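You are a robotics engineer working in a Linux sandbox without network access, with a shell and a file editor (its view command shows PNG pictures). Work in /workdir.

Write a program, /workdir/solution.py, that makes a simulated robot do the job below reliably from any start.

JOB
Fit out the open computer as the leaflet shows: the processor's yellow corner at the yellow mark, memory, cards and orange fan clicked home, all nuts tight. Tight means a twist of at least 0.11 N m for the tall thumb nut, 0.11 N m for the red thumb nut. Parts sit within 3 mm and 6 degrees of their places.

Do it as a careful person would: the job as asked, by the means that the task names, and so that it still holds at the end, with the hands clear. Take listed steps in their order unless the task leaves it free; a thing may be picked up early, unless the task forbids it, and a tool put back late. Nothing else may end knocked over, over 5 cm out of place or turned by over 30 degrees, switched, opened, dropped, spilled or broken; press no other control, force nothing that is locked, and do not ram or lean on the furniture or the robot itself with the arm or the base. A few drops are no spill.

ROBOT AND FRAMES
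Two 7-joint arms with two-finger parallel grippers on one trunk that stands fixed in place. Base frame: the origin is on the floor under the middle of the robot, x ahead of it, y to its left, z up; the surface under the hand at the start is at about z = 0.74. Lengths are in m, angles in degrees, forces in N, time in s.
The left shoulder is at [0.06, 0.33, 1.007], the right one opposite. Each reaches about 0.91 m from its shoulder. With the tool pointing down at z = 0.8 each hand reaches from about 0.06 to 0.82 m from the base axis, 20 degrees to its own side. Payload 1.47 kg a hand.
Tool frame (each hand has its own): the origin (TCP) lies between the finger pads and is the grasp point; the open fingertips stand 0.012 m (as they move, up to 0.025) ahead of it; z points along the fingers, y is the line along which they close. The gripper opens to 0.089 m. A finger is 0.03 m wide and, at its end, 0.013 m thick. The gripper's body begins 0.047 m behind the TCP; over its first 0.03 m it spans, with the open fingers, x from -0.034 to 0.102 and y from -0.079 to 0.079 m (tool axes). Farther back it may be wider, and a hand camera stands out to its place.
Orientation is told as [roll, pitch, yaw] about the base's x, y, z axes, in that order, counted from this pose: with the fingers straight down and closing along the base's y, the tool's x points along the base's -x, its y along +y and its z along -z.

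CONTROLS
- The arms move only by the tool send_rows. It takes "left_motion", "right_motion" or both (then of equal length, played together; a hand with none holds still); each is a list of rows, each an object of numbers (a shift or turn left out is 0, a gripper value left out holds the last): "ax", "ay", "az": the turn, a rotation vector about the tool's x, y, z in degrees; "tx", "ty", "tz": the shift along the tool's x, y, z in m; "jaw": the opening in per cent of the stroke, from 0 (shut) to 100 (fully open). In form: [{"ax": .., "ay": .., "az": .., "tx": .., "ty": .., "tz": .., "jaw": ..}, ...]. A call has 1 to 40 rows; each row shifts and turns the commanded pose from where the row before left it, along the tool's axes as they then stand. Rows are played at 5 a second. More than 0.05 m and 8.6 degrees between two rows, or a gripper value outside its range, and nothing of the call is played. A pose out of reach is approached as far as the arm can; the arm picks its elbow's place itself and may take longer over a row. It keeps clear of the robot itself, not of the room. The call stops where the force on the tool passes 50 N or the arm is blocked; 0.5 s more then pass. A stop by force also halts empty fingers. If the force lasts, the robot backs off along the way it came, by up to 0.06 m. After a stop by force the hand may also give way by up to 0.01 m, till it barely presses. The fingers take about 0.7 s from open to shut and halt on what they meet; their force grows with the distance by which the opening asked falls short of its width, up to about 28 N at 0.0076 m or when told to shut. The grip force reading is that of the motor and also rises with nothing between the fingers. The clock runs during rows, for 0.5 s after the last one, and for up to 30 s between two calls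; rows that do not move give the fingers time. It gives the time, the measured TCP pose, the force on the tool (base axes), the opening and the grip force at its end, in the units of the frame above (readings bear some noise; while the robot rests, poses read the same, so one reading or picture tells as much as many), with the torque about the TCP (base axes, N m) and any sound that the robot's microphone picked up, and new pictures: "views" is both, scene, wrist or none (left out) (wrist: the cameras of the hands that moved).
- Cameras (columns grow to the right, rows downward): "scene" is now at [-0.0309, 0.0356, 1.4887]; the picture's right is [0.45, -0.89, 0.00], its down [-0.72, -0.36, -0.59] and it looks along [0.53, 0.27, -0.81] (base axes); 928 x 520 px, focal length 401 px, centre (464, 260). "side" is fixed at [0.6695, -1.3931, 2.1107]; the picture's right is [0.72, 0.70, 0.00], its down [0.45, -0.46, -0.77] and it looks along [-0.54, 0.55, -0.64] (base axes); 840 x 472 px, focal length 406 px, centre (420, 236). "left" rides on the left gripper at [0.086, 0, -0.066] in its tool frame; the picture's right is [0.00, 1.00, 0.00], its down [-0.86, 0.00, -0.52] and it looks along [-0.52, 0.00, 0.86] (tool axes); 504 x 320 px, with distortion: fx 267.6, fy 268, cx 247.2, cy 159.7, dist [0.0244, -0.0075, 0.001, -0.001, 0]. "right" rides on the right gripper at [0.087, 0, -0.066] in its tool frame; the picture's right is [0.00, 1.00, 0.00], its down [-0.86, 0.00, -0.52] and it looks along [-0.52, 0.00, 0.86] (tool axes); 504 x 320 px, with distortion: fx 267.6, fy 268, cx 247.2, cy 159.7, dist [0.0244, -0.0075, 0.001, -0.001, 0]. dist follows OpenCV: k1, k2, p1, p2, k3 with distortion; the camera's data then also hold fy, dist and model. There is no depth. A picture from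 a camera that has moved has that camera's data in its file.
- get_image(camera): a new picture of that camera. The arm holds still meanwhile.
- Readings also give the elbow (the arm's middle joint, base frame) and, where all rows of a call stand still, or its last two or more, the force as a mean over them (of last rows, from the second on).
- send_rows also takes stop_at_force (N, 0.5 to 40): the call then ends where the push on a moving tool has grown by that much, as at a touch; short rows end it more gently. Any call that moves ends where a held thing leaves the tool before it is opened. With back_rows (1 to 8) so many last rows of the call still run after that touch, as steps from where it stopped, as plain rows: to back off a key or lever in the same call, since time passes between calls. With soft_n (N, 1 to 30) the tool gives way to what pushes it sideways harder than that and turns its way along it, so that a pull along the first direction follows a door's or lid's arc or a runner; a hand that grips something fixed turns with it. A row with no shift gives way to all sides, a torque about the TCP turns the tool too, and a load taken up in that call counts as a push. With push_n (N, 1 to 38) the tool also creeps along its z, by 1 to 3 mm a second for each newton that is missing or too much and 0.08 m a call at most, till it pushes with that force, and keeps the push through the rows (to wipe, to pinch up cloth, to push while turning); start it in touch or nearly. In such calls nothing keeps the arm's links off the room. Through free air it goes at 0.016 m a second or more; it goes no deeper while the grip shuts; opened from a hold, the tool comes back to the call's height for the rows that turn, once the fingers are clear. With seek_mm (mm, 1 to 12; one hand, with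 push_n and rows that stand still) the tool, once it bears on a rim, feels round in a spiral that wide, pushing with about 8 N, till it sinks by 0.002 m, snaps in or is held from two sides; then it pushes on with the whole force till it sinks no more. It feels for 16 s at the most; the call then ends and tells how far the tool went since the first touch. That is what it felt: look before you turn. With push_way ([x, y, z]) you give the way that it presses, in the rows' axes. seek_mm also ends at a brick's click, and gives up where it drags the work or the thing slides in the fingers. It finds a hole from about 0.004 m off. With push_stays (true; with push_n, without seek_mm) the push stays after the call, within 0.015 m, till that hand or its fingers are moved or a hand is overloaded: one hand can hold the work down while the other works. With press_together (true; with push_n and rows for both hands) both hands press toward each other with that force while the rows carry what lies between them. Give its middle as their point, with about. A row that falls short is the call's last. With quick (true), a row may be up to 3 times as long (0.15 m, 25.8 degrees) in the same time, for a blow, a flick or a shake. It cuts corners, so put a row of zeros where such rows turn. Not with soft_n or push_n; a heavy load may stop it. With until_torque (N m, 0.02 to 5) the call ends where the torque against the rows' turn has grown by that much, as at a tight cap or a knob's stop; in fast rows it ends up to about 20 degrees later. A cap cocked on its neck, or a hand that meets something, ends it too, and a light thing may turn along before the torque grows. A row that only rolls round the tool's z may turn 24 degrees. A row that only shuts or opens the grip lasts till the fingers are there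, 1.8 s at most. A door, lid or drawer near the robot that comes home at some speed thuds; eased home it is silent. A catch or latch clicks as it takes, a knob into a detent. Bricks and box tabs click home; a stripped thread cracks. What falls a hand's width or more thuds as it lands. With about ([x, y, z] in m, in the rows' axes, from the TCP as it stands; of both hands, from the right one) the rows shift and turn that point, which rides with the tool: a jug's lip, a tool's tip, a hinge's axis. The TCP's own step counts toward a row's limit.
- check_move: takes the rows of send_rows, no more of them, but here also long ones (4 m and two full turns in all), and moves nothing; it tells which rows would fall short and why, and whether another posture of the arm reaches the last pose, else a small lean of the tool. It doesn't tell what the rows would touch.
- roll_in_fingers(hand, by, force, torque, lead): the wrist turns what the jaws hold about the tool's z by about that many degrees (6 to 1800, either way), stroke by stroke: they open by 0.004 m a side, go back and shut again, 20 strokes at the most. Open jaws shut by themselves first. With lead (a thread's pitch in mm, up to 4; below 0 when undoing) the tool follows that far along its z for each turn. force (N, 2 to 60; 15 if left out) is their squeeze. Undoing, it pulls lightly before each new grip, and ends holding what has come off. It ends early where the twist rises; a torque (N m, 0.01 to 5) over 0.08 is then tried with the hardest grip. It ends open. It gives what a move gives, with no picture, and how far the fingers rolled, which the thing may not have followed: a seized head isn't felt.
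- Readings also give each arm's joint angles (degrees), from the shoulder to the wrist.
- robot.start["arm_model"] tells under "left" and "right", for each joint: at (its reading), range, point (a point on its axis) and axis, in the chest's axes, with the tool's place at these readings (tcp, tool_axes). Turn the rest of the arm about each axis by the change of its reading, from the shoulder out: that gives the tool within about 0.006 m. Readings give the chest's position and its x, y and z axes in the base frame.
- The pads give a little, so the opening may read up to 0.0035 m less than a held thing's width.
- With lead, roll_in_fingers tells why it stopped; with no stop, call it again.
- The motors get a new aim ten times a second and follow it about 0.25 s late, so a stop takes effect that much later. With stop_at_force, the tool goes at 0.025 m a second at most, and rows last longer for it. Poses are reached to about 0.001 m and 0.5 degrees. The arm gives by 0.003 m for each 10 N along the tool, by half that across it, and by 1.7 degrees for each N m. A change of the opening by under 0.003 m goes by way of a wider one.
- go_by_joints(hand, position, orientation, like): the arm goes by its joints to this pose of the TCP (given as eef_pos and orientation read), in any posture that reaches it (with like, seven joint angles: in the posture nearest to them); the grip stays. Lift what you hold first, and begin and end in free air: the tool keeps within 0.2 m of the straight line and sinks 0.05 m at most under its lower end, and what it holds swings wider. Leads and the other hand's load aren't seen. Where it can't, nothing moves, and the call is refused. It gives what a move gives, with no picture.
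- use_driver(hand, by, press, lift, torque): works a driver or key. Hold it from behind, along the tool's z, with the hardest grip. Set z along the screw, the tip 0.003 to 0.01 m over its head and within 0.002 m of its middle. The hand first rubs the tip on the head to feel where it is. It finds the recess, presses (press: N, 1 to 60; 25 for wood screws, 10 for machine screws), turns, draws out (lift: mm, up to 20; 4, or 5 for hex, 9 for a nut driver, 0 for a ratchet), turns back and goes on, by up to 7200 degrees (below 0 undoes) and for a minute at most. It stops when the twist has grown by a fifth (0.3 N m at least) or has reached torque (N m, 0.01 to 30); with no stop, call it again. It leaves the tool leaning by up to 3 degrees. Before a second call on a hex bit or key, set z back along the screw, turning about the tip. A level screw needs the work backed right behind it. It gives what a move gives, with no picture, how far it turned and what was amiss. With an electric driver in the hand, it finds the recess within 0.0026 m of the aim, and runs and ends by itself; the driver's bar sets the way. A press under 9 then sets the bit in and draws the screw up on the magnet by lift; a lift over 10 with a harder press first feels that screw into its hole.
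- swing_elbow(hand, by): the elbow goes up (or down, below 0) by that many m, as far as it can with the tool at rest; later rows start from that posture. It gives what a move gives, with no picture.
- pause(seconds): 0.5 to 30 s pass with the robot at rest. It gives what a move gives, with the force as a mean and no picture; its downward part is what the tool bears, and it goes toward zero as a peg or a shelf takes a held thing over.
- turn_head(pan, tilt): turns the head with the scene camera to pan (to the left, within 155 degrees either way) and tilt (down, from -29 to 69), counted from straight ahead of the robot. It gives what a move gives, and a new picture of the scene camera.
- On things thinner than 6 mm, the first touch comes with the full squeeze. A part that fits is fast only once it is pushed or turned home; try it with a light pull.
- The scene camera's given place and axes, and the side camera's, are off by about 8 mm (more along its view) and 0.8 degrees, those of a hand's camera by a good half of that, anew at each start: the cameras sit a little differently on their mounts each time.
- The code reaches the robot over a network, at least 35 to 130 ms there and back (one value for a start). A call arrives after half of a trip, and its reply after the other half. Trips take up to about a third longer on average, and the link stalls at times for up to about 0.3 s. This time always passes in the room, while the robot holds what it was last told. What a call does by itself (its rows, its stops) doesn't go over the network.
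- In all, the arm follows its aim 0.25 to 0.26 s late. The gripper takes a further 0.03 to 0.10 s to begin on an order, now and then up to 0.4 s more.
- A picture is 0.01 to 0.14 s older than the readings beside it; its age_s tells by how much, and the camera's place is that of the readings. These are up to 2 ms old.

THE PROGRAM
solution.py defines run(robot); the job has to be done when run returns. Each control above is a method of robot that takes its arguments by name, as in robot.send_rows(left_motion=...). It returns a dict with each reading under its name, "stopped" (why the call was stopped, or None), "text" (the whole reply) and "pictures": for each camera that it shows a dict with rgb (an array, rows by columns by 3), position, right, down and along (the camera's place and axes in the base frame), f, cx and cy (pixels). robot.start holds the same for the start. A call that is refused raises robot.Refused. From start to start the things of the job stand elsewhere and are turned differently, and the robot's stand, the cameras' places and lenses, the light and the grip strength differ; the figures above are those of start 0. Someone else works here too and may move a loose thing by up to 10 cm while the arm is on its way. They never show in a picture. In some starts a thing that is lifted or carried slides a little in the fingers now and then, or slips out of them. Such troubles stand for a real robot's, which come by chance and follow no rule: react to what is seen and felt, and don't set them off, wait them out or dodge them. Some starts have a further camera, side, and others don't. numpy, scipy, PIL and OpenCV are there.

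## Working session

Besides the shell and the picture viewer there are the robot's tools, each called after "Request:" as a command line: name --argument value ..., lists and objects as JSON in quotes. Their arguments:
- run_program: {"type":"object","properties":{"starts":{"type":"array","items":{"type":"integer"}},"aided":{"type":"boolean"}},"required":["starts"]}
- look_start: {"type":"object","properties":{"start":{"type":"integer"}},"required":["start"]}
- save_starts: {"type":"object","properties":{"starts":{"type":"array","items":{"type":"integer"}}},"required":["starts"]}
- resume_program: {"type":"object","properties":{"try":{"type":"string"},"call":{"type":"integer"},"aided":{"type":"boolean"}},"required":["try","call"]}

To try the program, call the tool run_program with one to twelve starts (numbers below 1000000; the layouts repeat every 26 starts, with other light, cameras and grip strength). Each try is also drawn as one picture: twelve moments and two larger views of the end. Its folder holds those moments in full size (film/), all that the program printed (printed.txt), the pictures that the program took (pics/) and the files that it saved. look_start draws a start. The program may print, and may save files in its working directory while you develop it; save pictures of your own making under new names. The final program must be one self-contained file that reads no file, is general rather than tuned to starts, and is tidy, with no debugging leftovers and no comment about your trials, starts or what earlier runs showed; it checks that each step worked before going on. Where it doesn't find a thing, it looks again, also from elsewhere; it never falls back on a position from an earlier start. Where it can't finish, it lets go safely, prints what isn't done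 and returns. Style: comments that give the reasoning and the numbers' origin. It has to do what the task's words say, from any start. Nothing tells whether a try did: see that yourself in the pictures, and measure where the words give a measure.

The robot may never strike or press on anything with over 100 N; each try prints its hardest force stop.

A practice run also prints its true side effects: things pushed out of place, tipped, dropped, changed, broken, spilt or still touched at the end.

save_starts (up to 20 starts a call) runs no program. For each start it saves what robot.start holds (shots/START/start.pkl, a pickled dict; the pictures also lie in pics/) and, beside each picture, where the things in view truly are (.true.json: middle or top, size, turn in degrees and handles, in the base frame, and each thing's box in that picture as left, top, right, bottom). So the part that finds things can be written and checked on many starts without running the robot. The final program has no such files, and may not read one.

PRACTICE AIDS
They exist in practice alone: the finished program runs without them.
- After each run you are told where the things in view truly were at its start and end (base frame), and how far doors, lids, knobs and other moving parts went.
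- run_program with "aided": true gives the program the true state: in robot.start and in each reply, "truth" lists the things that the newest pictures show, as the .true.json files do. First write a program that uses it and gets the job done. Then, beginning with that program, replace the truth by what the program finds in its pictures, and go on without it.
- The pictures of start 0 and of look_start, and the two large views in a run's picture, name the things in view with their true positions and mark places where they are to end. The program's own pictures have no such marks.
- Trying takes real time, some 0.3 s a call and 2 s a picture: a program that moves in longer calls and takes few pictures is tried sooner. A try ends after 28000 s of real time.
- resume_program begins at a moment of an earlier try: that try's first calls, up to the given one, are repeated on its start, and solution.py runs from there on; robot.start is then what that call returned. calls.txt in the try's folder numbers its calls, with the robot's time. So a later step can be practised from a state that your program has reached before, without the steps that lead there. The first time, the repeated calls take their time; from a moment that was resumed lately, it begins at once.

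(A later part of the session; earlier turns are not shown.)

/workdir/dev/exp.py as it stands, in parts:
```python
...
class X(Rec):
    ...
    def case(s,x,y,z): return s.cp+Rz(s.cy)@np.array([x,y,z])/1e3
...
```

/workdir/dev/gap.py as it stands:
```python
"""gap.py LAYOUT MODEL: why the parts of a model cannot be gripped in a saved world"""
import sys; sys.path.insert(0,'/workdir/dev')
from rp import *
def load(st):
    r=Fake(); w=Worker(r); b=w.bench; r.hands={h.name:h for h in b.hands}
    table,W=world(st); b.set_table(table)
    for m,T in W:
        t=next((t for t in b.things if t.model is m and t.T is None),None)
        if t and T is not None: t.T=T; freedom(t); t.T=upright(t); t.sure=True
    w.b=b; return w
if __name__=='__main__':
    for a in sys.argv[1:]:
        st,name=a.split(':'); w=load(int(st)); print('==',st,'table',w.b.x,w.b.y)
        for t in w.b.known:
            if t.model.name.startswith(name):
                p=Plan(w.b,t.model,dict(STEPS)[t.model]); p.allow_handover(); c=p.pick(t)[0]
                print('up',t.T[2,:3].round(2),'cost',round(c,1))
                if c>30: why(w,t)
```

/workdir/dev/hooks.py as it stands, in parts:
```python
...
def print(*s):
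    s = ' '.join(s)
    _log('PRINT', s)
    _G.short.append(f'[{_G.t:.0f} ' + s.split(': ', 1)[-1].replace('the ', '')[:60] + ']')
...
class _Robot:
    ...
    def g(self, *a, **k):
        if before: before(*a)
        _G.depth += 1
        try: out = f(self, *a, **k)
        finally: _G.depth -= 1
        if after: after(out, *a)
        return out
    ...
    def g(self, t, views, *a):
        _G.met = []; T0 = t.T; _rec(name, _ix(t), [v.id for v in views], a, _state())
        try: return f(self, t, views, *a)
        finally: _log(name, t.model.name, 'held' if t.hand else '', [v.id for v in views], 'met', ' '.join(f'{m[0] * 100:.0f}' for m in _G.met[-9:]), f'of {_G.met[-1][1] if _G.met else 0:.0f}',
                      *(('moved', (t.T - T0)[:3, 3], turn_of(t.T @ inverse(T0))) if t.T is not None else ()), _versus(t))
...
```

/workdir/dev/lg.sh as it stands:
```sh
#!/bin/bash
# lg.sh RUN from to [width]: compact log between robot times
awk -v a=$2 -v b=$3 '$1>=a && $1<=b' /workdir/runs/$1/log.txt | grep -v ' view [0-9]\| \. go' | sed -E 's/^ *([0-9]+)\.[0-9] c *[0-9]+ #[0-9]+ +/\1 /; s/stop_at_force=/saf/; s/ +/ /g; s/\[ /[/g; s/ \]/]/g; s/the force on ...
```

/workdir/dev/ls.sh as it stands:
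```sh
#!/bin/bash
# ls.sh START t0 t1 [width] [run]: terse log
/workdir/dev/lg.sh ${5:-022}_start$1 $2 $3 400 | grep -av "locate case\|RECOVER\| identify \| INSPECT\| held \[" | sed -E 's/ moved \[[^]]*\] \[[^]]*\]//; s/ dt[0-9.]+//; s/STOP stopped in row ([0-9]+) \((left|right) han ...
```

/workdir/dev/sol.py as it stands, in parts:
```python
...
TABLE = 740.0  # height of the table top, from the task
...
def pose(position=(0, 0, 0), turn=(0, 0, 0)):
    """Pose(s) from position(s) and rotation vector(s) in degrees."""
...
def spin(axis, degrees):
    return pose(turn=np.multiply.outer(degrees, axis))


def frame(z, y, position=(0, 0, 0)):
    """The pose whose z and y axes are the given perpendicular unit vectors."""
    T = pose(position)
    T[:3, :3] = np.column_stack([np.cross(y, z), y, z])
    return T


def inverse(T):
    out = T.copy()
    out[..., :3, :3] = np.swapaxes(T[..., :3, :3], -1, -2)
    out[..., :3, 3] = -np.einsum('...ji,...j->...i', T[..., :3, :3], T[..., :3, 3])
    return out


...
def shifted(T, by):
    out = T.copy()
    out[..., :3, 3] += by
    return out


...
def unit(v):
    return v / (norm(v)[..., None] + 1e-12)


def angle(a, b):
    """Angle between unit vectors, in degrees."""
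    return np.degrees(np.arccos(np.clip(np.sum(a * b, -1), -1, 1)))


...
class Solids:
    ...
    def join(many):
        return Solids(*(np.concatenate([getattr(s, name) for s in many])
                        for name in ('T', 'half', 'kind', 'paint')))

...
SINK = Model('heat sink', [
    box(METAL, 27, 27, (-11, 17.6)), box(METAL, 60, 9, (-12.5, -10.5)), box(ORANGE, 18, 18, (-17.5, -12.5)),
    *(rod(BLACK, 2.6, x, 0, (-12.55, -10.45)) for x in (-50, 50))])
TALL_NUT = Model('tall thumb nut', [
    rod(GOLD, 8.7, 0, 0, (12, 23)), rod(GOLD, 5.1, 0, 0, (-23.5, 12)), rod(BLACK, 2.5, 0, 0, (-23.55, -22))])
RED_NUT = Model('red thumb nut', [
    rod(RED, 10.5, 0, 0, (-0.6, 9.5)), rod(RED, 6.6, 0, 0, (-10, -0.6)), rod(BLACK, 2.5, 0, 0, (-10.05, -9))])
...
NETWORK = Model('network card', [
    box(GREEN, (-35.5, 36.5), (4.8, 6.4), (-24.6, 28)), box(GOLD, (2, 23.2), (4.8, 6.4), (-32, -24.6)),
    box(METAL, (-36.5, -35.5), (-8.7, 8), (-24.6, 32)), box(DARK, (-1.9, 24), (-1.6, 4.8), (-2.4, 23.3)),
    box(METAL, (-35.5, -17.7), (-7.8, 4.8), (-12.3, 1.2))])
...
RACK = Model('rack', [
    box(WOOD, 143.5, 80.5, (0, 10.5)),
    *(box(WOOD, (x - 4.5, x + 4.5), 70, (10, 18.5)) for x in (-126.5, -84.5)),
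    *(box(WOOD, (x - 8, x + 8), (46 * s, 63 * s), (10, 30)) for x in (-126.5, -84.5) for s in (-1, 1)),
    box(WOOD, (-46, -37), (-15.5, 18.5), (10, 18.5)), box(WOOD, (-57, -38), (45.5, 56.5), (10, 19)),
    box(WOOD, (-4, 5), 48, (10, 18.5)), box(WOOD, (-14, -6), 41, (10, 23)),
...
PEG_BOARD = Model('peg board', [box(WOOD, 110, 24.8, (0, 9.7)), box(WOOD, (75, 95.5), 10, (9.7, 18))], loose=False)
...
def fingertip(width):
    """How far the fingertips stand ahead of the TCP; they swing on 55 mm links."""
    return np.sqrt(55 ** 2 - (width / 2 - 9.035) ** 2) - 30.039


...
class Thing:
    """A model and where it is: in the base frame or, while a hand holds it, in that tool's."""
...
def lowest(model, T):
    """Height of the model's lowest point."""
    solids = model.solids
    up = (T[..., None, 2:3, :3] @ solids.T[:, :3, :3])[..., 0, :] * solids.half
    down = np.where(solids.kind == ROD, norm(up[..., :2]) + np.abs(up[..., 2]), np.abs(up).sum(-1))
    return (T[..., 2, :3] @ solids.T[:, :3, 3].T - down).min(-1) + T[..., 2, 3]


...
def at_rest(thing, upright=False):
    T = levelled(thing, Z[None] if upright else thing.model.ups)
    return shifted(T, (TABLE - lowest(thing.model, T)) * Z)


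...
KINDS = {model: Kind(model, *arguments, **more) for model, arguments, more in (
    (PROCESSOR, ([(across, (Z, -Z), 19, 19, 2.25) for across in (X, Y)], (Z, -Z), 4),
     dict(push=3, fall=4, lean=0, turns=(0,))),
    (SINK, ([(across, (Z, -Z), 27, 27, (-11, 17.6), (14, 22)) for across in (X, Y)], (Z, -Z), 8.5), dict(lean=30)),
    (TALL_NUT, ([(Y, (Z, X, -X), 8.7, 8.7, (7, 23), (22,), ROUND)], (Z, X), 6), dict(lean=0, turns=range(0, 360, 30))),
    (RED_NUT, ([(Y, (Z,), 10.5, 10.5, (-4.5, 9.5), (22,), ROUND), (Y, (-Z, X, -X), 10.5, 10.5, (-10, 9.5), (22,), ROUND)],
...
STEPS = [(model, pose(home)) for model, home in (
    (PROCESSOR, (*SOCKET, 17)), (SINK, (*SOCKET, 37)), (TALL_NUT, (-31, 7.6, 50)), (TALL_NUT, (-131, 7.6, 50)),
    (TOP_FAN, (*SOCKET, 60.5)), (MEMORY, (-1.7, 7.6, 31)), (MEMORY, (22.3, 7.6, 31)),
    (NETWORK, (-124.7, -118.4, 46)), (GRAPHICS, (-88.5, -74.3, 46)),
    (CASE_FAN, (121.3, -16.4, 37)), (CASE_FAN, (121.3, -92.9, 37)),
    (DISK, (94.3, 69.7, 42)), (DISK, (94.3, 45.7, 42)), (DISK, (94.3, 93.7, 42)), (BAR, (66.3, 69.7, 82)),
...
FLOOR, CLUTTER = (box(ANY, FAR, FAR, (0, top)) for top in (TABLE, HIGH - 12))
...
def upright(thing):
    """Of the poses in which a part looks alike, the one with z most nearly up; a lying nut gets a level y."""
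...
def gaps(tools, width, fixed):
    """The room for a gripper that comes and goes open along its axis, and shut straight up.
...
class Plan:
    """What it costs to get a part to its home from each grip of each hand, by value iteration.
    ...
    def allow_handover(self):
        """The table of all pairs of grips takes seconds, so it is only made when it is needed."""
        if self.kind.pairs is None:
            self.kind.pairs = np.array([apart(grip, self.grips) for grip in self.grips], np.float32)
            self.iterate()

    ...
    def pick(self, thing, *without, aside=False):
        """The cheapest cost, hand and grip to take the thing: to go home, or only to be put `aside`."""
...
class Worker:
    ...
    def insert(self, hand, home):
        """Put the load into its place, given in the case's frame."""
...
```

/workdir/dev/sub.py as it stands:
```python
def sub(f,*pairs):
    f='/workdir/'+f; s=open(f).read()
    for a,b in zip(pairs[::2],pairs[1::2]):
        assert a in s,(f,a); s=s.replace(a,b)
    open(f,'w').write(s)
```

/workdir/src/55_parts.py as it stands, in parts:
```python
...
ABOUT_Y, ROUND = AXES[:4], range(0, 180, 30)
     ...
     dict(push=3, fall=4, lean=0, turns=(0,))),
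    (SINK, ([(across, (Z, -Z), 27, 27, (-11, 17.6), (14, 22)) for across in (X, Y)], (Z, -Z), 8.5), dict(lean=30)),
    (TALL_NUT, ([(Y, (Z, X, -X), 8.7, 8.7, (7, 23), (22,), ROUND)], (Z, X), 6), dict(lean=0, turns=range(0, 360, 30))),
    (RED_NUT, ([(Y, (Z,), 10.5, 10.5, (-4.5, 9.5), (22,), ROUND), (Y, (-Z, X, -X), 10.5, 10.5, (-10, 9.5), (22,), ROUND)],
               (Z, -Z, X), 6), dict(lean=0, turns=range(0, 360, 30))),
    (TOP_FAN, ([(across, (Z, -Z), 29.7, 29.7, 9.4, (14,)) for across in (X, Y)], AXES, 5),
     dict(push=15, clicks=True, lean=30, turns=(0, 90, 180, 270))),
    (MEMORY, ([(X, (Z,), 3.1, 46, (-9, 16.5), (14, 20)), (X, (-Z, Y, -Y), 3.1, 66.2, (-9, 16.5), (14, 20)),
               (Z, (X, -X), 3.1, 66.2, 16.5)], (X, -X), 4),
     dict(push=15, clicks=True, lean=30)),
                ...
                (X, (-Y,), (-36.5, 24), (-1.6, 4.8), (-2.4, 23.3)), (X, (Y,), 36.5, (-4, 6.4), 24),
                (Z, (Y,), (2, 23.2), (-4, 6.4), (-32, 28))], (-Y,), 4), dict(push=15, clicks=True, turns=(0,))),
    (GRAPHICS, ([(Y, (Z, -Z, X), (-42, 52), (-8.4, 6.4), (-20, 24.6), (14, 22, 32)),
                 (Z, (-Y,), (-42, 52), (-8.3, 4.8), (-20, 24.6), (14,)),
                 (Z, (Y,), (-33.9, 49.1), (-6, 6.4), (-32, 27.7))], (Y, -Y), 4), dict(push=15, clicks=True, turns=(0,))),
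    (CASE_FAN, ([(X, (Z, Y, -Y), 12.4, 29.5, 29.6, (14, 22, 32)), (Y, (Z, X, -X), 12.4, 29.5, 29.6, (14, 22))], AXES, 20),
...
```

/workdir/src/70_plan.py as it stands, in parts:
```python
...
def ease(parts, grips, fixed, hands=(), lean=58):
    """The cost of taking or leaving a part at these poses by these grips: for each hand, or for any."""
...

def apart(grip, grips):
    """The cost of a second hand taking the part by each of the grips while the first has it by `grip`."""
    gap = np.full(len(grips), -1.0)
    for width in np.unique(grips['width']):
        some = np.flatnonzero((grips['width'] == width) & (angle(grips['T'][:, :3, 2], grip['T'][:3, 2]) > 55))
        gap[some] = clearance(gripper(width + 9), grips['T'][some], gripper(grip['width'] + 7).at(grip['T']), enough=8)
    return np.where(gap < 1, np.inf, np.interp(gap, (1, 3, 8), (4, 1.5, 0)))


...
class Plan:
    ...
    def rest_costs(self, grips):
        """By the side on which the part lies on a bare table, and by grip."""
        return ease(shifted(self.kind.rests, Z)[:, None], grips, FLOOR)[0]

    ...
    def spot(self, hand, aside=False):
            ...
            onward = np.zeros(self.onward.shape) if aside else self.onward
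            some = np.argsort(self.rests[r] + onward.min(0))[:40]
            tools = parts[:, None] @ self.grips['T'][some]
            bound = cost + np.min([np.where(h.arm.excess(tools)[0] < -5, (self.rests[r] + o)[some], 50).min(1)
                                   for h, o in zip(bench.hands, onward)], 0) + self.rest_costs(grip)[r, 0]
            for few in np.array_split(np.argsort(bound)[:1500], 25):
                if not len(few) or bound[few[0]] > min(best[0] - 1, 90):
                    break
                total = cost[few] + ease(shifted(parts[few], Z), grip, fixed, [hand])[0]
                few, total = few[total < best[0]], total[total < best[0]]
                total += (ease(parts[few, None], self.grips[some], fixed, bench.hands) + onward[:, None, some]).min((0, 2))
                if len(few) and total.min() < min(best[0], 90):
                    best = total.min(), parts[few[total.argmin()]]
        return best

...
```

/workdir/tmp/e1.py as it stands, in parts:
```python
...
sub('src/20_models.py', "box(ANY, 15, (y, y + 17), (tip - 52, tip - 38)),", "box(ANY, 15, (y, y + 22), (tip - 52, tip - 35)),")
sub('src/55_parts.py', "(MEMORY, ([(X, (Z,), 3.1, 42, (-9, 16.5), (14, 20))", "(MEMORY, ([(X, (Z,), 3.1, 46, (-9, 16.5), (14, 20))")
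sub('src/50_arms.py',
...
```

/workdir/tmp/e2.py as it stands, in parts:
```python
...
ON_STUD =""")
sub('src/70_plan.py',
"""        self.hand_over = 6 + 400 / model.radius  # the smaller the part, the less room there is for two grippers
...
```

View /workdir/tmp/a.png

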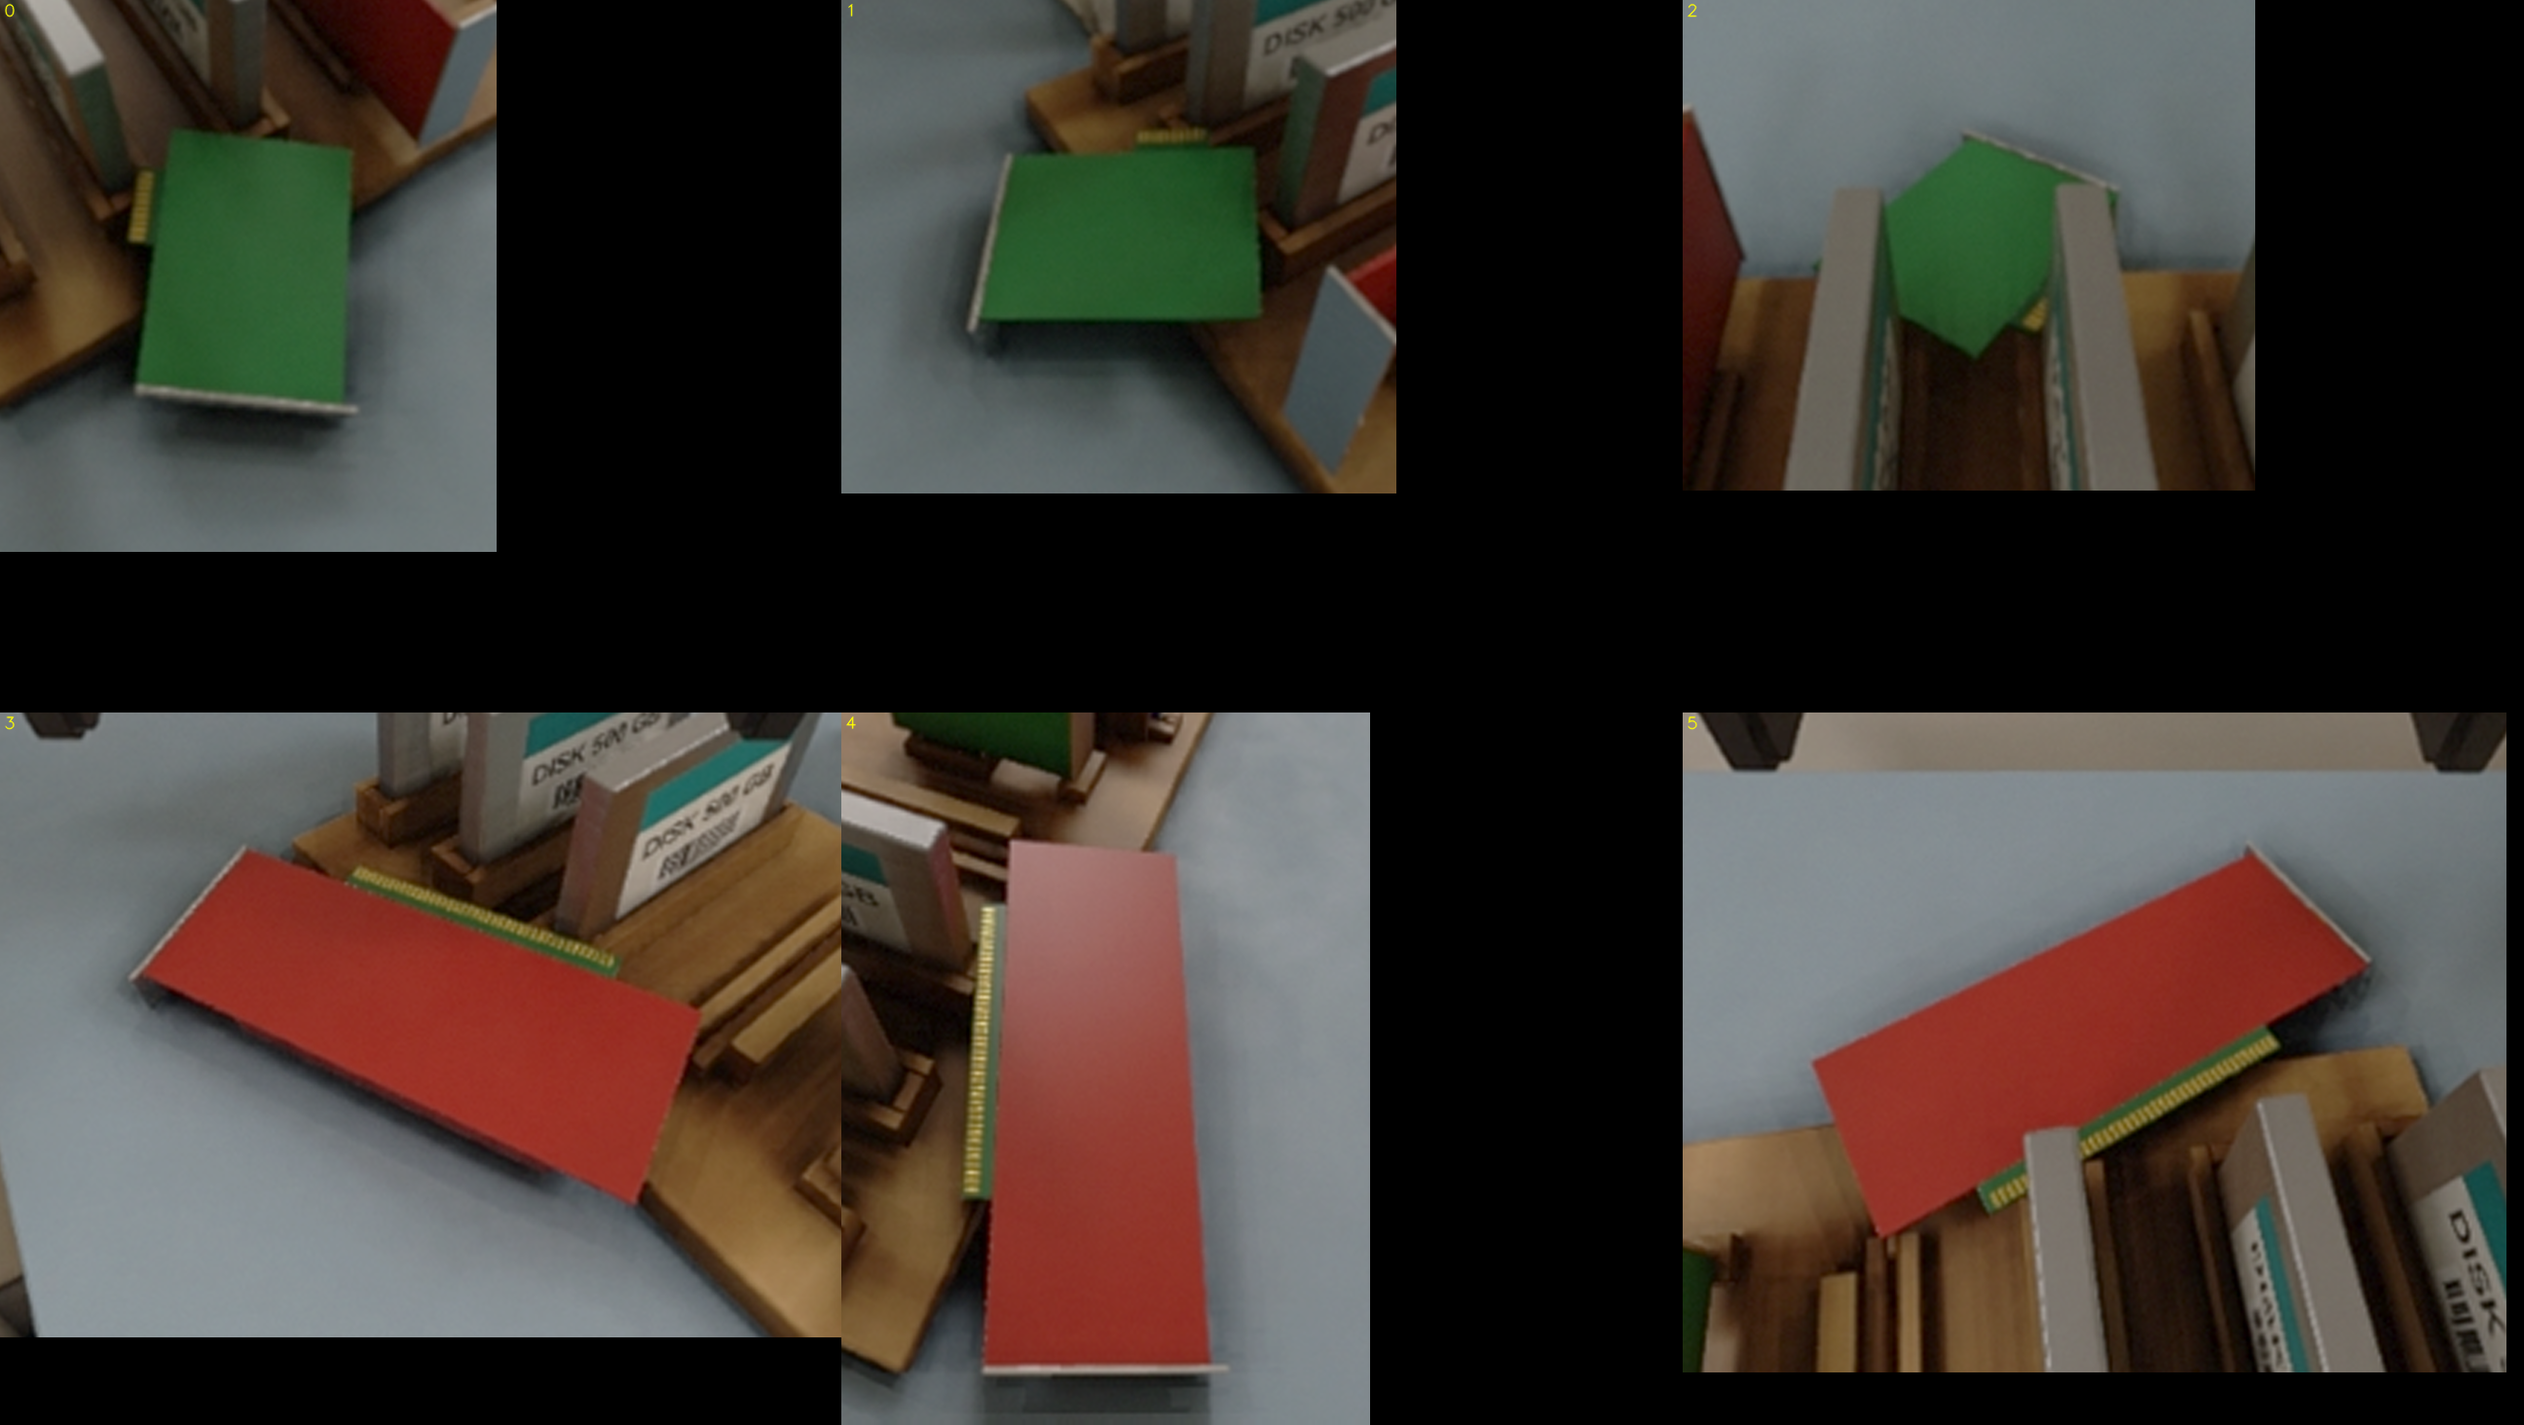

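```bash
cd /workdir && for a in "359 640 660" "359 770 790" "359 2060 2100" "360 1840 1870" "362 1560 1590"; do echo "-- $a"; dev/ls.sh $a 170 | grep -a "inspected\|measure\|PRINT\|=====" | head -5; done; for s in 340 355; do grep -a PRINT runs/022_start$s/log.txt | tail -8 | cut -c1-140; done; python - <<'EOF'
import sys; sys.path.insert(0,'/workdir/dev')
from gap import *
for st in (21,22,2,17):
    w=load(st); print(st,w.b.x,w.b.y,[(t.model.name[:4],t.T[:3,3].round(),t.T[2,:3].round(2)) for t in w.b.known if t.model in (RED_NUT,) or st==21 and t.model is NETWORK])
EOF
```

```text
-- 359 640 660
647 measure network card [132, 133, 134] met 57 57 66 63 8 8 52 46 56 of 147 err [0 -1 0] yaw -153/-158 tilt 90/90
647 inspected network card True err [0 -1 0] yaw -153/-158 tilt 90/90
647 PRINT processor: there is no way to grip the processor
659 measure processor [135, 136, 137] met 83 83 83 83 18 17 62 75 86 of 30 err [-113 835 3] yaw 22/136 tilt 170/0 BAD
659 inspected processor True err [-113 835 3] yaw 22/136 tilt 170/0 BAD
-- 359 770 790
783 measure processor [155, 156, 157] met 80 80 80 80 56 63 73 71 80 of 25 err [-115 835 2] yaw -157/136 tilt 180/0 BAD
783 inspected processor True err [-115 835 2] yaw -157/136 tilt 180/0 BAD
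783 PRINT network card: there is no way to grip the network card
-- 359 2060 2100
2062 measure red thumb nut [321, 322, 323] met 39 32 39 32 39 32 32 32 38 of 94 LOST
2074 inspected red thumb nut False at [474 -11 750] yaw -92 tilt 90
2089 measure red thumb nut [328, 329, 330] met 76 74 76 74 36 40 80 77 78 of 119 at [475 -10 750] yaw -92 tilt 90
2089 inspected red thumb nut True at [475 -10 750] yaw -92 tilt 90
2089 PRINT red thumb nut: there is no way to grip the red thumb nut
-- 360 1840 1870
1856 ===== red thumb nut
1866 measure red thumb nut [208, 209, 210] met 34 34 39 34 39 34 35 37 36 of 112 at [635 -4 750] yaw -173 tilt 90
1866 inspected red thumb nut True at [635 -4 750] yaw -173 tilt 90
1866 PRINT red thumb nut: there is no way to grip the red thumb nut
-- 362 1560 1590
1582 measure disk drive [189, 190, 191] met 53 57 53 57 11 7 57 57 55 of 557 err [0 0 0] yaw -105/-105 tilt 90/90
1582 inspected disk drive True err [0 0 0] yaw -105/-105 tilt 90/90
1582 PRINT disk drive: there is no way to grip the disk drive
 960.8 c 312 #313    PRINT memory stick: the memory stick did not go in
 986.1 c 314 #322    PRINT memory stick: the memory stick did not go in
1015.4 c 316 #331    PRINT memory stick: the memory stick did not go in
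1063.6 c 331 #341    PRINT memory stick: the memory stick did not go in
1068.7 c 331 #342  PRINT FAIL the memory stick could not be put in
1233.1 c 357 #428    PRINT case fan: the case fan is not where it was
1539.4 c 394 #563    PRINT clamp bar: the clamp bar did not go in
1846.5 c 428 #737  PRINT FAIL the clamp bar could not be put in
1629.7 c 455 #652    PRINT disk drive: there is no free way for the arm
1629.7 c 455 #652  PRINT FAIL the disk drive could not be put in
1647.0 c 463 #655    PRINT clamp bar: the disk drive met something on its way down
1666.2 c 469 #659    PRINT clamp bar: the disk drive met something on its way down
1684.6 c 475 #663    PRINT clamp bar: the disk drive met something on its way down
1703.6 c 481 #667    PRINT clamp bar: the disk drive met something on its way down
1722.1 c 486 #671    PRINT clamp bar: the disk drive met something on its way down
1728.1 c 486 #672  PRINT FAIL the clamp bar could not be put in
21 [298. 890.] [-162.  758.] [('netw', array([559., 668., 749.]), array([-0.,  1.,  0.])), ('red ', array([714.,  11., 750.]), array([ 0., -0.,  1.])), ('red ', array([ 775., -107.,  750.]), array([0., 0., 1.]))]
22 [242. 834.] [-162.  758.] [('red ', array([681.,  96., 759.]), array([-0.,  0.,  1.])), ('red ', array([639.,  -4., 750.]), array([-0., -0., -1.]))]
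2 [394. 986.] [-114.  806.] [('red ', array([770., -10., 759.]), array([-0., -0.,  1.])), ('red ', array([872., 131., 750.]), array([ 0., -0.,  1.]))]
17 [394. 986.] [-114.  806.] [('red ', array([753.,  97., 759.]), array([ 0., -0.,  1.])), ('red ', array([864., -30., 750.]), array([-0., -0.,  1.]))]
```

```bash
cd /workdir && cat > dev/cover.py <<'EOF'
"""pick costs of every model on every resting side, on a bare table"""
import sys; sys.path.insert(0,'/workdir/dev')
from gap import *
w=load(22); b=w.b
for t in b.things:
    if t.model.loose or t.model in (RACK,PEG_BOARD): t.T=None
print('case',b.case.T[:3,3],b.x,b.y)
for m in KINDS:
    if sys.argv[1:] and not any(m.name.startswith(a) for a in sys.argv[1:]): continue
    t=next(t for t in b.things if t.model is m); p=Plan(b,m,dict(STEPS)[m]); p.allow_handover()
    ups=[]
    for u in m.ups:
        if all(angle(u,v)>20 for v in ups) and not(KINDS[m].round and any(abs(u[2]-v[2])<0.2 for v in ups)): ups.append(u)
    for u in ups:
        a=unit(np.cross(u,(0.3,0.5,0.8))); T0=inverse(frame(u,a)); row=[]
        for xy in ((400,650),(475,-60),(650,-20),(760,100)):
            c=[]
            for yaw in (10,100,190,280):
                t.T=pose((*xy,0))@spin(Z,yaw)@T0; t.T=shifted(t.T,(TABLE-lowest(m,t.T))*Z); t.T=upright(t)
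                c.append(p.pick(t)[0])
            row.append(' '.join('%2.0f'%v if np.isfinite(v) else ' X' for v in c))
        print(f'{m.name[:9]:9}',str(u.round(1)+0).ljust(17),' | '.join(row),flush=True)
    t.T=None
EOF
(python dev/cover.py proc heat tall red oran memo > tmp/c1.txt 2>&1 & python dev/cover.py netw grap case disk clam powe > tmp/c2.txt 2>&1; wait); cat tmp/c1.txt tmp/c2.txt
```

```text
case [425.18 239.53 740.  ] [242. 834.] [-162.  758.]
processor [0. 0. 1.]         1  1  1  1 |  1  1  1  1 |  1  1  1  1 | 15 15 15 15
processor [ 0.  0. -1.]     29 29 29 29 | 23 23 23 23 | 23 23 23 23 | 36 36 36 36
heat sink [ 0. -1.  0.]      X  X 15  7 | 12 30  7  X |  X 13  7  X |  X  X  7  X
heat sink [ 0.  0. -1.]     16 16 16 16 | 13 13 13 13 | 13 13 13 13 | 17  X 17  X
heat sink [0. 1. 0.]        12  X 12  8 | 13 28  8  9 |  X 12 13 31 |  X  X  X 14
heat sink [0. 0. 1.]         0  0  0  0 |  0  0  0  0 |  0  0  0  0 |  2  2  2  2
tall thum [-0.8  0.6  0.1]  12 20 13 13 | 13 14 13 12 | 20 13 13 13 | 22 28 15 13
tall thum [ 0.  0. -1.]      X  X  X  X |  X  X  X  X |  X  X  X  X |  X  X  X  X
tall thum [0. 0. 1.]         0  0  0  0 |  0  0  0  0 |  1  1  1  1 |  7  7  7  7
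red thumb [-0.6  0.7  0.4]  14 67 14 15 | 14 15 15 14 | 16 15 15 15 |  X  X 15 16
red thumb [-1.  -0.2  0. ]   X  X  X  X |  X  X  X  X |  X  X  X  X |  X  X  X  X
red thumb [ 0.  0. -1.]     36 36 36 36 | 35 35 35 35 | 35 35 35 35 | 35 35 35 35
red thumb [0. 0. 1.]         1  1  1  1 |  1  1  1  1 |  1  1  1  1 |  9  9  9  9
orange fa [0. 0. 1.]         0  0  0  0 |  0  0  0  0 |  0  0  0  0 |  2  2  2  2
orange fa [0. 1. 0.]        13 17 13  8 | 14 17  8  9 | 17 13 14 17 |  X 22  X 15
orange fa [1. 0. 0.]        21 17 17  7 | 13 16  7 18 | 17 18  7 18 | 17  X  7  X
orange fa [-1.  0.  0.]     13 18 17 14 | 14 17  9  7 | 18 17 14 17 |  X 19  X 14
orange fa [ 0. -1.  0.]     20 17 16  7 | 13 18  7 18 | 17 14  7 17 | 17  X  7  X
orange fa [ 0.  0. -1.]     18 18 18 18 | 16 16 16 16 | 16 16 16 16 | 21 21 21 21
memory st [ 0. -1.  0.]     14 14 14  7 | 14  9  7 14 | 14  8  7 14 | 16 15  7 15
memory st [0. 0. 1.]         1  1  1  1 |  1  1  1  1 |  1  1  1  1 |  2  4  2  4
memory st [-1.  0.  0.]     20 20 20 20 | 20 20 20 20 | 20 20 20 20 | 27  X 27  X
memory st [0. 1. 0.]        14 14 14  8 | 14  9  8  8 | 14  9  8 14 | 16 18  7 11
memory st [ 0.  0. -1.]     16 16 16 16 | 16 16 16 16 | 16 16 16 16 | 18 18 18 18
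memory st [1. 0. 0.]        20 20 20 20 | 20 20 20 20 | 20 20 20 20 |  X 21  X 21
case [425.18 239.53 740.  ] [242. 834.] [-162.  758.]
network c [1. 0. 0.]        26 23 38  6 |  6  8  6 23 | 23  9  6 23 | 23  X  6 42
network c [0.2 0.  1. ]      3  3  2  3 |  2  2  2  2 |  2  2  2  2 | 34  2  5  3
network c [-0.1  0.  -1. ]  20 20 23 20 | 20 20 20 20 | 21 20 20 20 |  X 26 23 23
network c [-0.1  1.   0. ]  23 20 21 20 | 20 20 20 20 | 20 20 20 21 |  X 21 25  X
network c [ 0. -1.  0.]     21 21 21 21 | 21 21 21 21 | 21 21 21 21 | 25  X 25  X
graphics  [0. 1. 0.]        17 17 17 17 | 16 16 16 16 | 16 16 16 16 | 22 22 23  X
graphics  [1. 0. 0.]        13 13 13  5 |  5  7  5 13 | 13  7  5 13 | 15 15  5 14
graphics  [ 0.  0. -1.]     14 14 14 14 | 14 14 14 14 | 14 14 14 14 | 17 18 17 18
graphics  [ 0. -1.  0.]     17 17 17 17 | 17 17 17 17 | 17 17 17 17 |  X 19  X 19
case fan  [0. 0. 1.]         1  1  1  1 |  1  1  1  1 |  1  1  1  1 |  8  2  8  2
case fan  [ 0. -1.  0.]      1  1  1  1 |  1  1  1  1 |  1  1  1  1 |  8  2  8  2
case fan  [0. 1. 0.]         1  1  1  1 |  1  1  1  1 |  1  1  1  1 |  8 14  8 14
case fan  [ 0.  0. -1.]      1  1  1  1 |  1  1  1  1 |  1  1  1  1 |  8 12  8 12
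case fan  [1. 0. 0.]        13 13 13  7 |  7 13  7 13 | 13 13  7 13 | 15  X  7  X
case fan  [-1.  0.  0.]     13  9  7 13 |  9  8 13 13 | 12 13 13 13 |  X 11  X 21
disk driv [-1.  0.  0.]      6 14 14  8 | 14  9  7  7 | 14 14  8 14 | 16 17 12  7
disk driv [ 0.  0. -1.]     14 14 14 14 | 14 14 14 14 | 14 14 14 14 | 17 17 17 17
disk driv [0. 0. 1.]         0  0  0  0 |  0  0  0  0 |  1  1  1  1 |  3  2  3  2
disk driv [1. 0. 0.]        14 14 14  6 |  6  8  6 14 | 14 10  6 14 | 16 15  6 15
disk driv [0. 1. 0.]        19 19 19 19 | 19 19 19 19 | 19 19 19 19 | 26  X 26  X
disk driv [ 0. -1.  0.]     19 19 19 19 | 19 19 19 19 | 19 19 19 19 |  X 21  X 21
clamp bar [-1.  0.  0.]     17 17 17 17 | 17 17 17 17 | 17 17 17 17 | 21 25 21 25
clamp bar [0. 1. 0.]        13 20 18 11 | 19 13 12 12 | 20 12 12 20 | 22 21 12 12
clamp bar [1. 0. 0.]        17 17 17 17 | 17 17 17 17 | 17 17 17 17 | 24 19 24 19
clamp bar [ 0. -1.  0.]     19 11 20 22 | 11 20 18 11 | 11 20 21 12 | 11 20 22 20
clamp bar [ 0.  0. -1.]      1  1  1  1 |  1  1  1  1 |  1  1  1  1 |  8 12  8 12
clamp bar [0. 0. 1.]         1  1  1  1 |  1  1  1  1 |  1  1  1  1 |  5  X  5  X
power sup [-1.  0.  0.]      6 12 12  7 | 12  6  7  7 | 12 12  9 11 | 16 15 10  7
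power sup [ 0.  0. -1.]     14 14 14 14 | 12 12 12 12 | 12 12 12 12 | 15 18 15 18
power sup [0. 0. 1.]         0  0  0  0 |  0  0  0  0 |  1  1  1  1 |  X  2  X  2
power sup [1. 0. 0.]        12 12 12  6 |  6  9  6 12 | 12  8  6 12 | 14 14  6 14
power sup [0. 1. 0.]        15 15 15 15 | 15 15 15 15 | 15 15 15 15 | 17  X 17  X
power sup [ 0. -1.  0.]     15 15 15 15 | 15 15 15 15 | 15 15 15 15 |  X 16  X 16
```

```bash
cd /workdir && python - <<'EOF'
import sys; sys.path.insert(0,'/workdir/dev')
from sub import sub
sub('src/55_parts.py',
"""    (SINK, ([(across, (Z, -Z), 27, 27, (-11, 17.6), (14, 22)) for across in (X, Y)], (Z, -Z), 8.5), dict(lean=30)),
    (TALL_NUT, ([(Y, (Z, X, -X), 8.7, 8.7, (7, 23), (22,), ROUND)], (Z, X), 6), dict(lean=0, turns=range(0, 360, 30))),
    (RED_NUT, ([(Y, (Z,), 10.5, 10.5, (-4.5, 9.5), (22,), ROUND), (Y, (-Z, X, -X), 10.5, 10.5, (-10, 9.5), (22,), ROUND)],
               (Z, -Z, X), 6), dict(lean=0, turns=range(0, 360, 30))),
""","""    (SINK, ([(across, (Z, -Z), 27, 27, (-11, 17.6), (14, 22)) for across in (X, Y)]
            + [(X, (Y, -Y), 27, 27, (-11, 17.6), (14,))], (Z, -Z, Y, -Y), 8.5), dict(lean=30)),
    (TALL_NUT, ([(Y, (Z, X, -X), 8.7, 8.7, (7, 23), (22,), ROUND), (Y, (-Z,), 5.1, 5.1, (-23.5, -1), (22,), ROUND)],
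                (Z, X), 6), dict(lean=0, turns=range(0, 360, 30))),
    (RED_NUT, ([(Y, (Z,), 10.5, 10.5, (-4.5, 9.5), (22,), ROUND), (Y, (-Z, X, -X), 10.5, 10.5, (-10, 9.5), (22,), ROUND),
                (Y, (X, -X), 10.5, 10.5, (-0.6, 9.5), (22,), ROUND)],
               (Z, -Z, X), 6), dict(lean=0, turns=range(0, 360, 30))),
""",
"""                (Z, (Y,), (2, 23.2), (-4, 6.4), (-32, 28))], (-Y,), 4)""",
"""                (Z, (Y,), (2, 23.2), (-4, 6.4), (-32, 28)), (Z, (Y,), (-26, -8), (-4, 6.4), (-24.6, 28))], (Y, -Y), 4)""",
"""                 (Z, (Y,), (-33.9, 49.1), (-6, 6.4), (-32, 27.7))], (Y, -Y), 4)""",
"""                 (Z, (Y,), (-33.9, 49.1), (-6, 6.4), (-32, 27.7)), (Z, (Y,), (-62, -44), (-6, 6.4), (-24.6, 27.7))], (Y, -Y), 4)""")
EOF
cat > tmp/t1.py <<'EOF'
import sys; sys.path.insert(0,'/workdir/dev')
from gap import *
k=KINDS[RED_NUT]; g=k.grips; g=g[np.abs(g['T'][:,1,1]-1)<1e-6]
lie=at_rest(Thing(RED_NUT,inverse(frame(X,Y)))); print(lie.round(2))
for r in g:
    a=r['T']; out=[]
    for P in (lie,k.rests[0],k.rests[1],k.rests[2]):
        T=P@a; out.append('%3.0f/%5.1f'%(angle(T[:3,2],-Z),gaps(T[None],r['width'],FLOOR)[0]))
    if angle((lie@a)[:3,2],-Z)<66: print(a[:3,2].round(2),(a@pose(fingertip(21)*Z))[:3,3].round(1),round(r['cost'],1),*out)
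EOF
python tmp/t1.py; python dev/gap.py 8:netw 24:grap
```

```text
[[  0.     0.    -1.     0.  ]
 [ -0.17   0.98   0.     0.  ]
 [  0.98   0.17   0.   750.5 ]
 [  0.     0.     0.     1.  ]]
[-0.87  0.   -0.5 ] [-12.    0.   10.6] 2.1  31/ -9.9  60/  8.0 120/-261.5  31/ -9.9
[-0.71  0.   -0.71] [-10.6   0.    8.4] 2.2  46/-14.8  45/  8.0 135/-345.3  46/-14.8
[-0.5   0.   -0.87] [-8.4  0.   5.5] 2.1  61/-49.4  30/  8.0 150/-404.9  61/-49.4
[-0.5   0.    0.87] [-6.8  0.  -0.5] 0.8  61/-11.7 150/-399.4  30/  4.6  61/-11.7
[-0.71  0.    0.71] [-10.6   0.   -3.4] 0.9  46/-12.3 135/-339.8  45/  1.5  46/-12.3
[-0.87  0.    0.5 ] [-13.8   0.   -5.6] 1.0  31/-11.7 120/-255.9  60/-33.5  31/-11.7
[-0.5   0.    0.87] [ 4.6  0.  13.7] 0.9  61/ -0.4 150/-385.2  30/ -9.6  61/ -0.4
[-0.71  0.    0.71] [ 2.4  0.  10.4] 0.9  46/  0.5 135/-326.0  45/-12.2  46/  0.5
[-0.87  0.    0.5 ] [-0.5  0.   6.4] 0.6  31/  1.4 120/-243.9  60/-45.6  31/  1.4
[-0.97  0.    0.26] [-3.9  0.   3. ] 0.4  18/  2.2 105/-143.5  75/-76.1  18/  2.2
[-1.  0.  0.] [-7.5  0.  -0.2] 0.1  10/  2.8  90/-47.2  90/-101.2  10/  2.8
[-0.97  0.   -0.26] [-3.9  0.  -3.5] 0.4  18/  2.2  75/-19.5 105/-166.2  18/  2.2
[-0.87  0.   -0.5 ] [-0.5  0.  -6.9] 0.6  31/  1.4  60/ -9.2 120/-243.9  31/  1.4
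[-0.71  0.   -0.71] [  2.4   0.  -10.9] 0.9  46/ -2.0  45/-10.0 135/-326.1  46/ -2.0
[-0.5   0.   -0.87] [  4.6   0.  -14.2] 0.9  61/-36.5  30/ -9.5 150/-385.2  61/-36.5
[-0.5   0.    0.87] [ 4.6  0.  18.4] 2.1  61/ -0.4 150/-380.5  30/-14.3  61/ -0.4
[-0.71  0.    0.71] [ 2.4  0.  15.1] 1.9  46/  0.5 135/-321.3  45/-16.9  46/  0.5
[-0.87  0.    0.5 ] [-0.5  0.  11.1] 1.9  31/  1.4 120/-239.2  60/-50.3  31/  1.4
[-0.97  0.    0.26] [-3.9  0.   7.7] 1.7  18/  2.2 105/-138.8  75/-80.8  18/  2.2
[-1.  0.  0.] [-7.5  0.   4.4] 1.3  10/  2.8  90/-42.5  90/-106.0  10/  2.8
[-0.97  0.   -0.26] [-3.9  0.   1.2] 1.7  18/  2.2  75/-14.8 105/-170.9  18/  2.2
[-0.87  0.   -0.5 ] [-0.5  0.  -2.2] 1.9  31/  1.4  60/ -4.5 120/-248.6  31/  1.4
[-0.71  0.   -0.71] [ 2.4  0.  -6.2] 1.9  46/ -2.0  45/ -5.3 135/-330.8  46/ -2.0
[-0.5   0.   -0.87] [ 4.6  0.  -9.5] 2.1  61/-36.5  30/ -4.8 150/-389.9  61/-36.5
== 8 table [298. 890.] [-162.  758.]
up [ 0.15  0.98 -0.1 ] cost 20.6
== 24 table [242. 834.] [-58. 862.]
up [ 0.06  0.99 -0.13] cost 21.2
```

```bash
cd /workdir && python - <<'EOF'
import sys; sys.path.insert(0,'/workdir/dev')
from sub import sub
sub('src/55_parts.py',
"""(Y, (-Z, X, -X), 10.5, 10.5, (-10, 9.5), (22,), ROUND),
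                (Y, (X, -X), 10.5, 10.5, (-0.6, 9.5), (22,), ROUND)],
               (Z, -Z, X), 6)""","""(Y, (-Z,), 10.5, 10.5, (-10, 9.5), (22,), ROUND),
                (Y, (X, -X), 10.5, 10.5, (2, 9.5), (22,), ROUND)], (Z, -Z, X), 6)""")
sub('src/70_plan.py',
'''def apart(grip, grips):''','''def ease_down(parts, grips, fixed, hands=()):
    """As ease, for putting a part down; if need be it may drop the last 6 mm."""
    cost = ease(shifted(parts, Z), grips, fixed, hands)
    return cost if np.isfinite(cost).all() else np.minimum(cost, 5 + ease(shifted(parts, 7 * Z), grips, fixed, hands))


def apart(grip, grips):''',
"return ease(shifted(self.kind.rests, Z)[:, None], grips, FLOOR)[0]","return ease_down(self.kind.rests[:, None], grips, FLOOR)[0]",
"ease(shifted(parts[few], Z), grip, fixed, [hand])[0]","ease_down(parts[few], grip, fixed, [hand])[0]")
EOF
grep -n "self.rests" src/70_plan.py | cut -c1-170;  python dev/cover.py heat tall red
```

```text
75:        self.rests = self.rest_costs(self.grips)
98:            self.regrip = self.put_down + (self.rests + self.onward.min(0)).min(1, keepdims=True)
99:            value = np.minimum(self.inserts, (self.rests + self.regrip).min(0))
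122:        onward = self.doubts(thing) + (self.grips['cost'] + self.rests.min(0) if aside else self.onward)
149:            some = np.argsort(self.rests[r] + onward.min(0))[:40]
151:            bound = cost + np.min([np.where(h.arm.excess(tools)[0] < -5, (self.rests[r] + o)[some], 50).min(1)
case [425.18 239.53 740.  ] [242. 834.] [-162.  758.]
heat sink [ 0. -1.  0.]     14 14 14  7 | 12 14  7 14 | 14 11  7 14 | 15  X  7  X
heat sink [ 0.  0. -1.]     16 16 16 16 | 13 13 13 13 | 13 13 13 13 | 17 19 17 19
heat sink [0. 1. 0.]        12 14 12  8 | 13 14  8  9 | 14 12 11 14 | 21 22  X 14
heat sink [0. 0. 1.]         0  0  0  0 |  0  0  0  0 |  0  0  0  0 |  2  2  2  2
tall thum [-0.8  0.6  0.1]  12 20 13 13 | 13 14 13 12 | 20 13 13 13 | 22 28 15 13
tall thum [ 0.  0. -1.]     28 28 28 28 | 22 22 22 22 | 23 23 23 23 | 25 25 25 25
tall thum [0. 0. 1.]         0  0  0  0 |  0  0  0  0 |  1  1  1  1 |  7  7  7  7
red thumb [-0.6  0.7  0.4]  14 20 14 15 | 14 15 15 14 | 16 15 15 15 | 33 35 15 16
red thumb [-1.  -0.2  0. ]  21 31 22 22 | 22 31 22 21 | 32 21 22 25 | 36 39 22 23
red thumb [ 0.  0. -1.]     36 36 36 36 | 35 35 35 35 | 35 35 35 35 | 35 35 35 35
red thumb [0. 0. 1.]         1  1  1  1 |  1  1  1  1 |  1  1  1  1 |  9  9  9  9
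```

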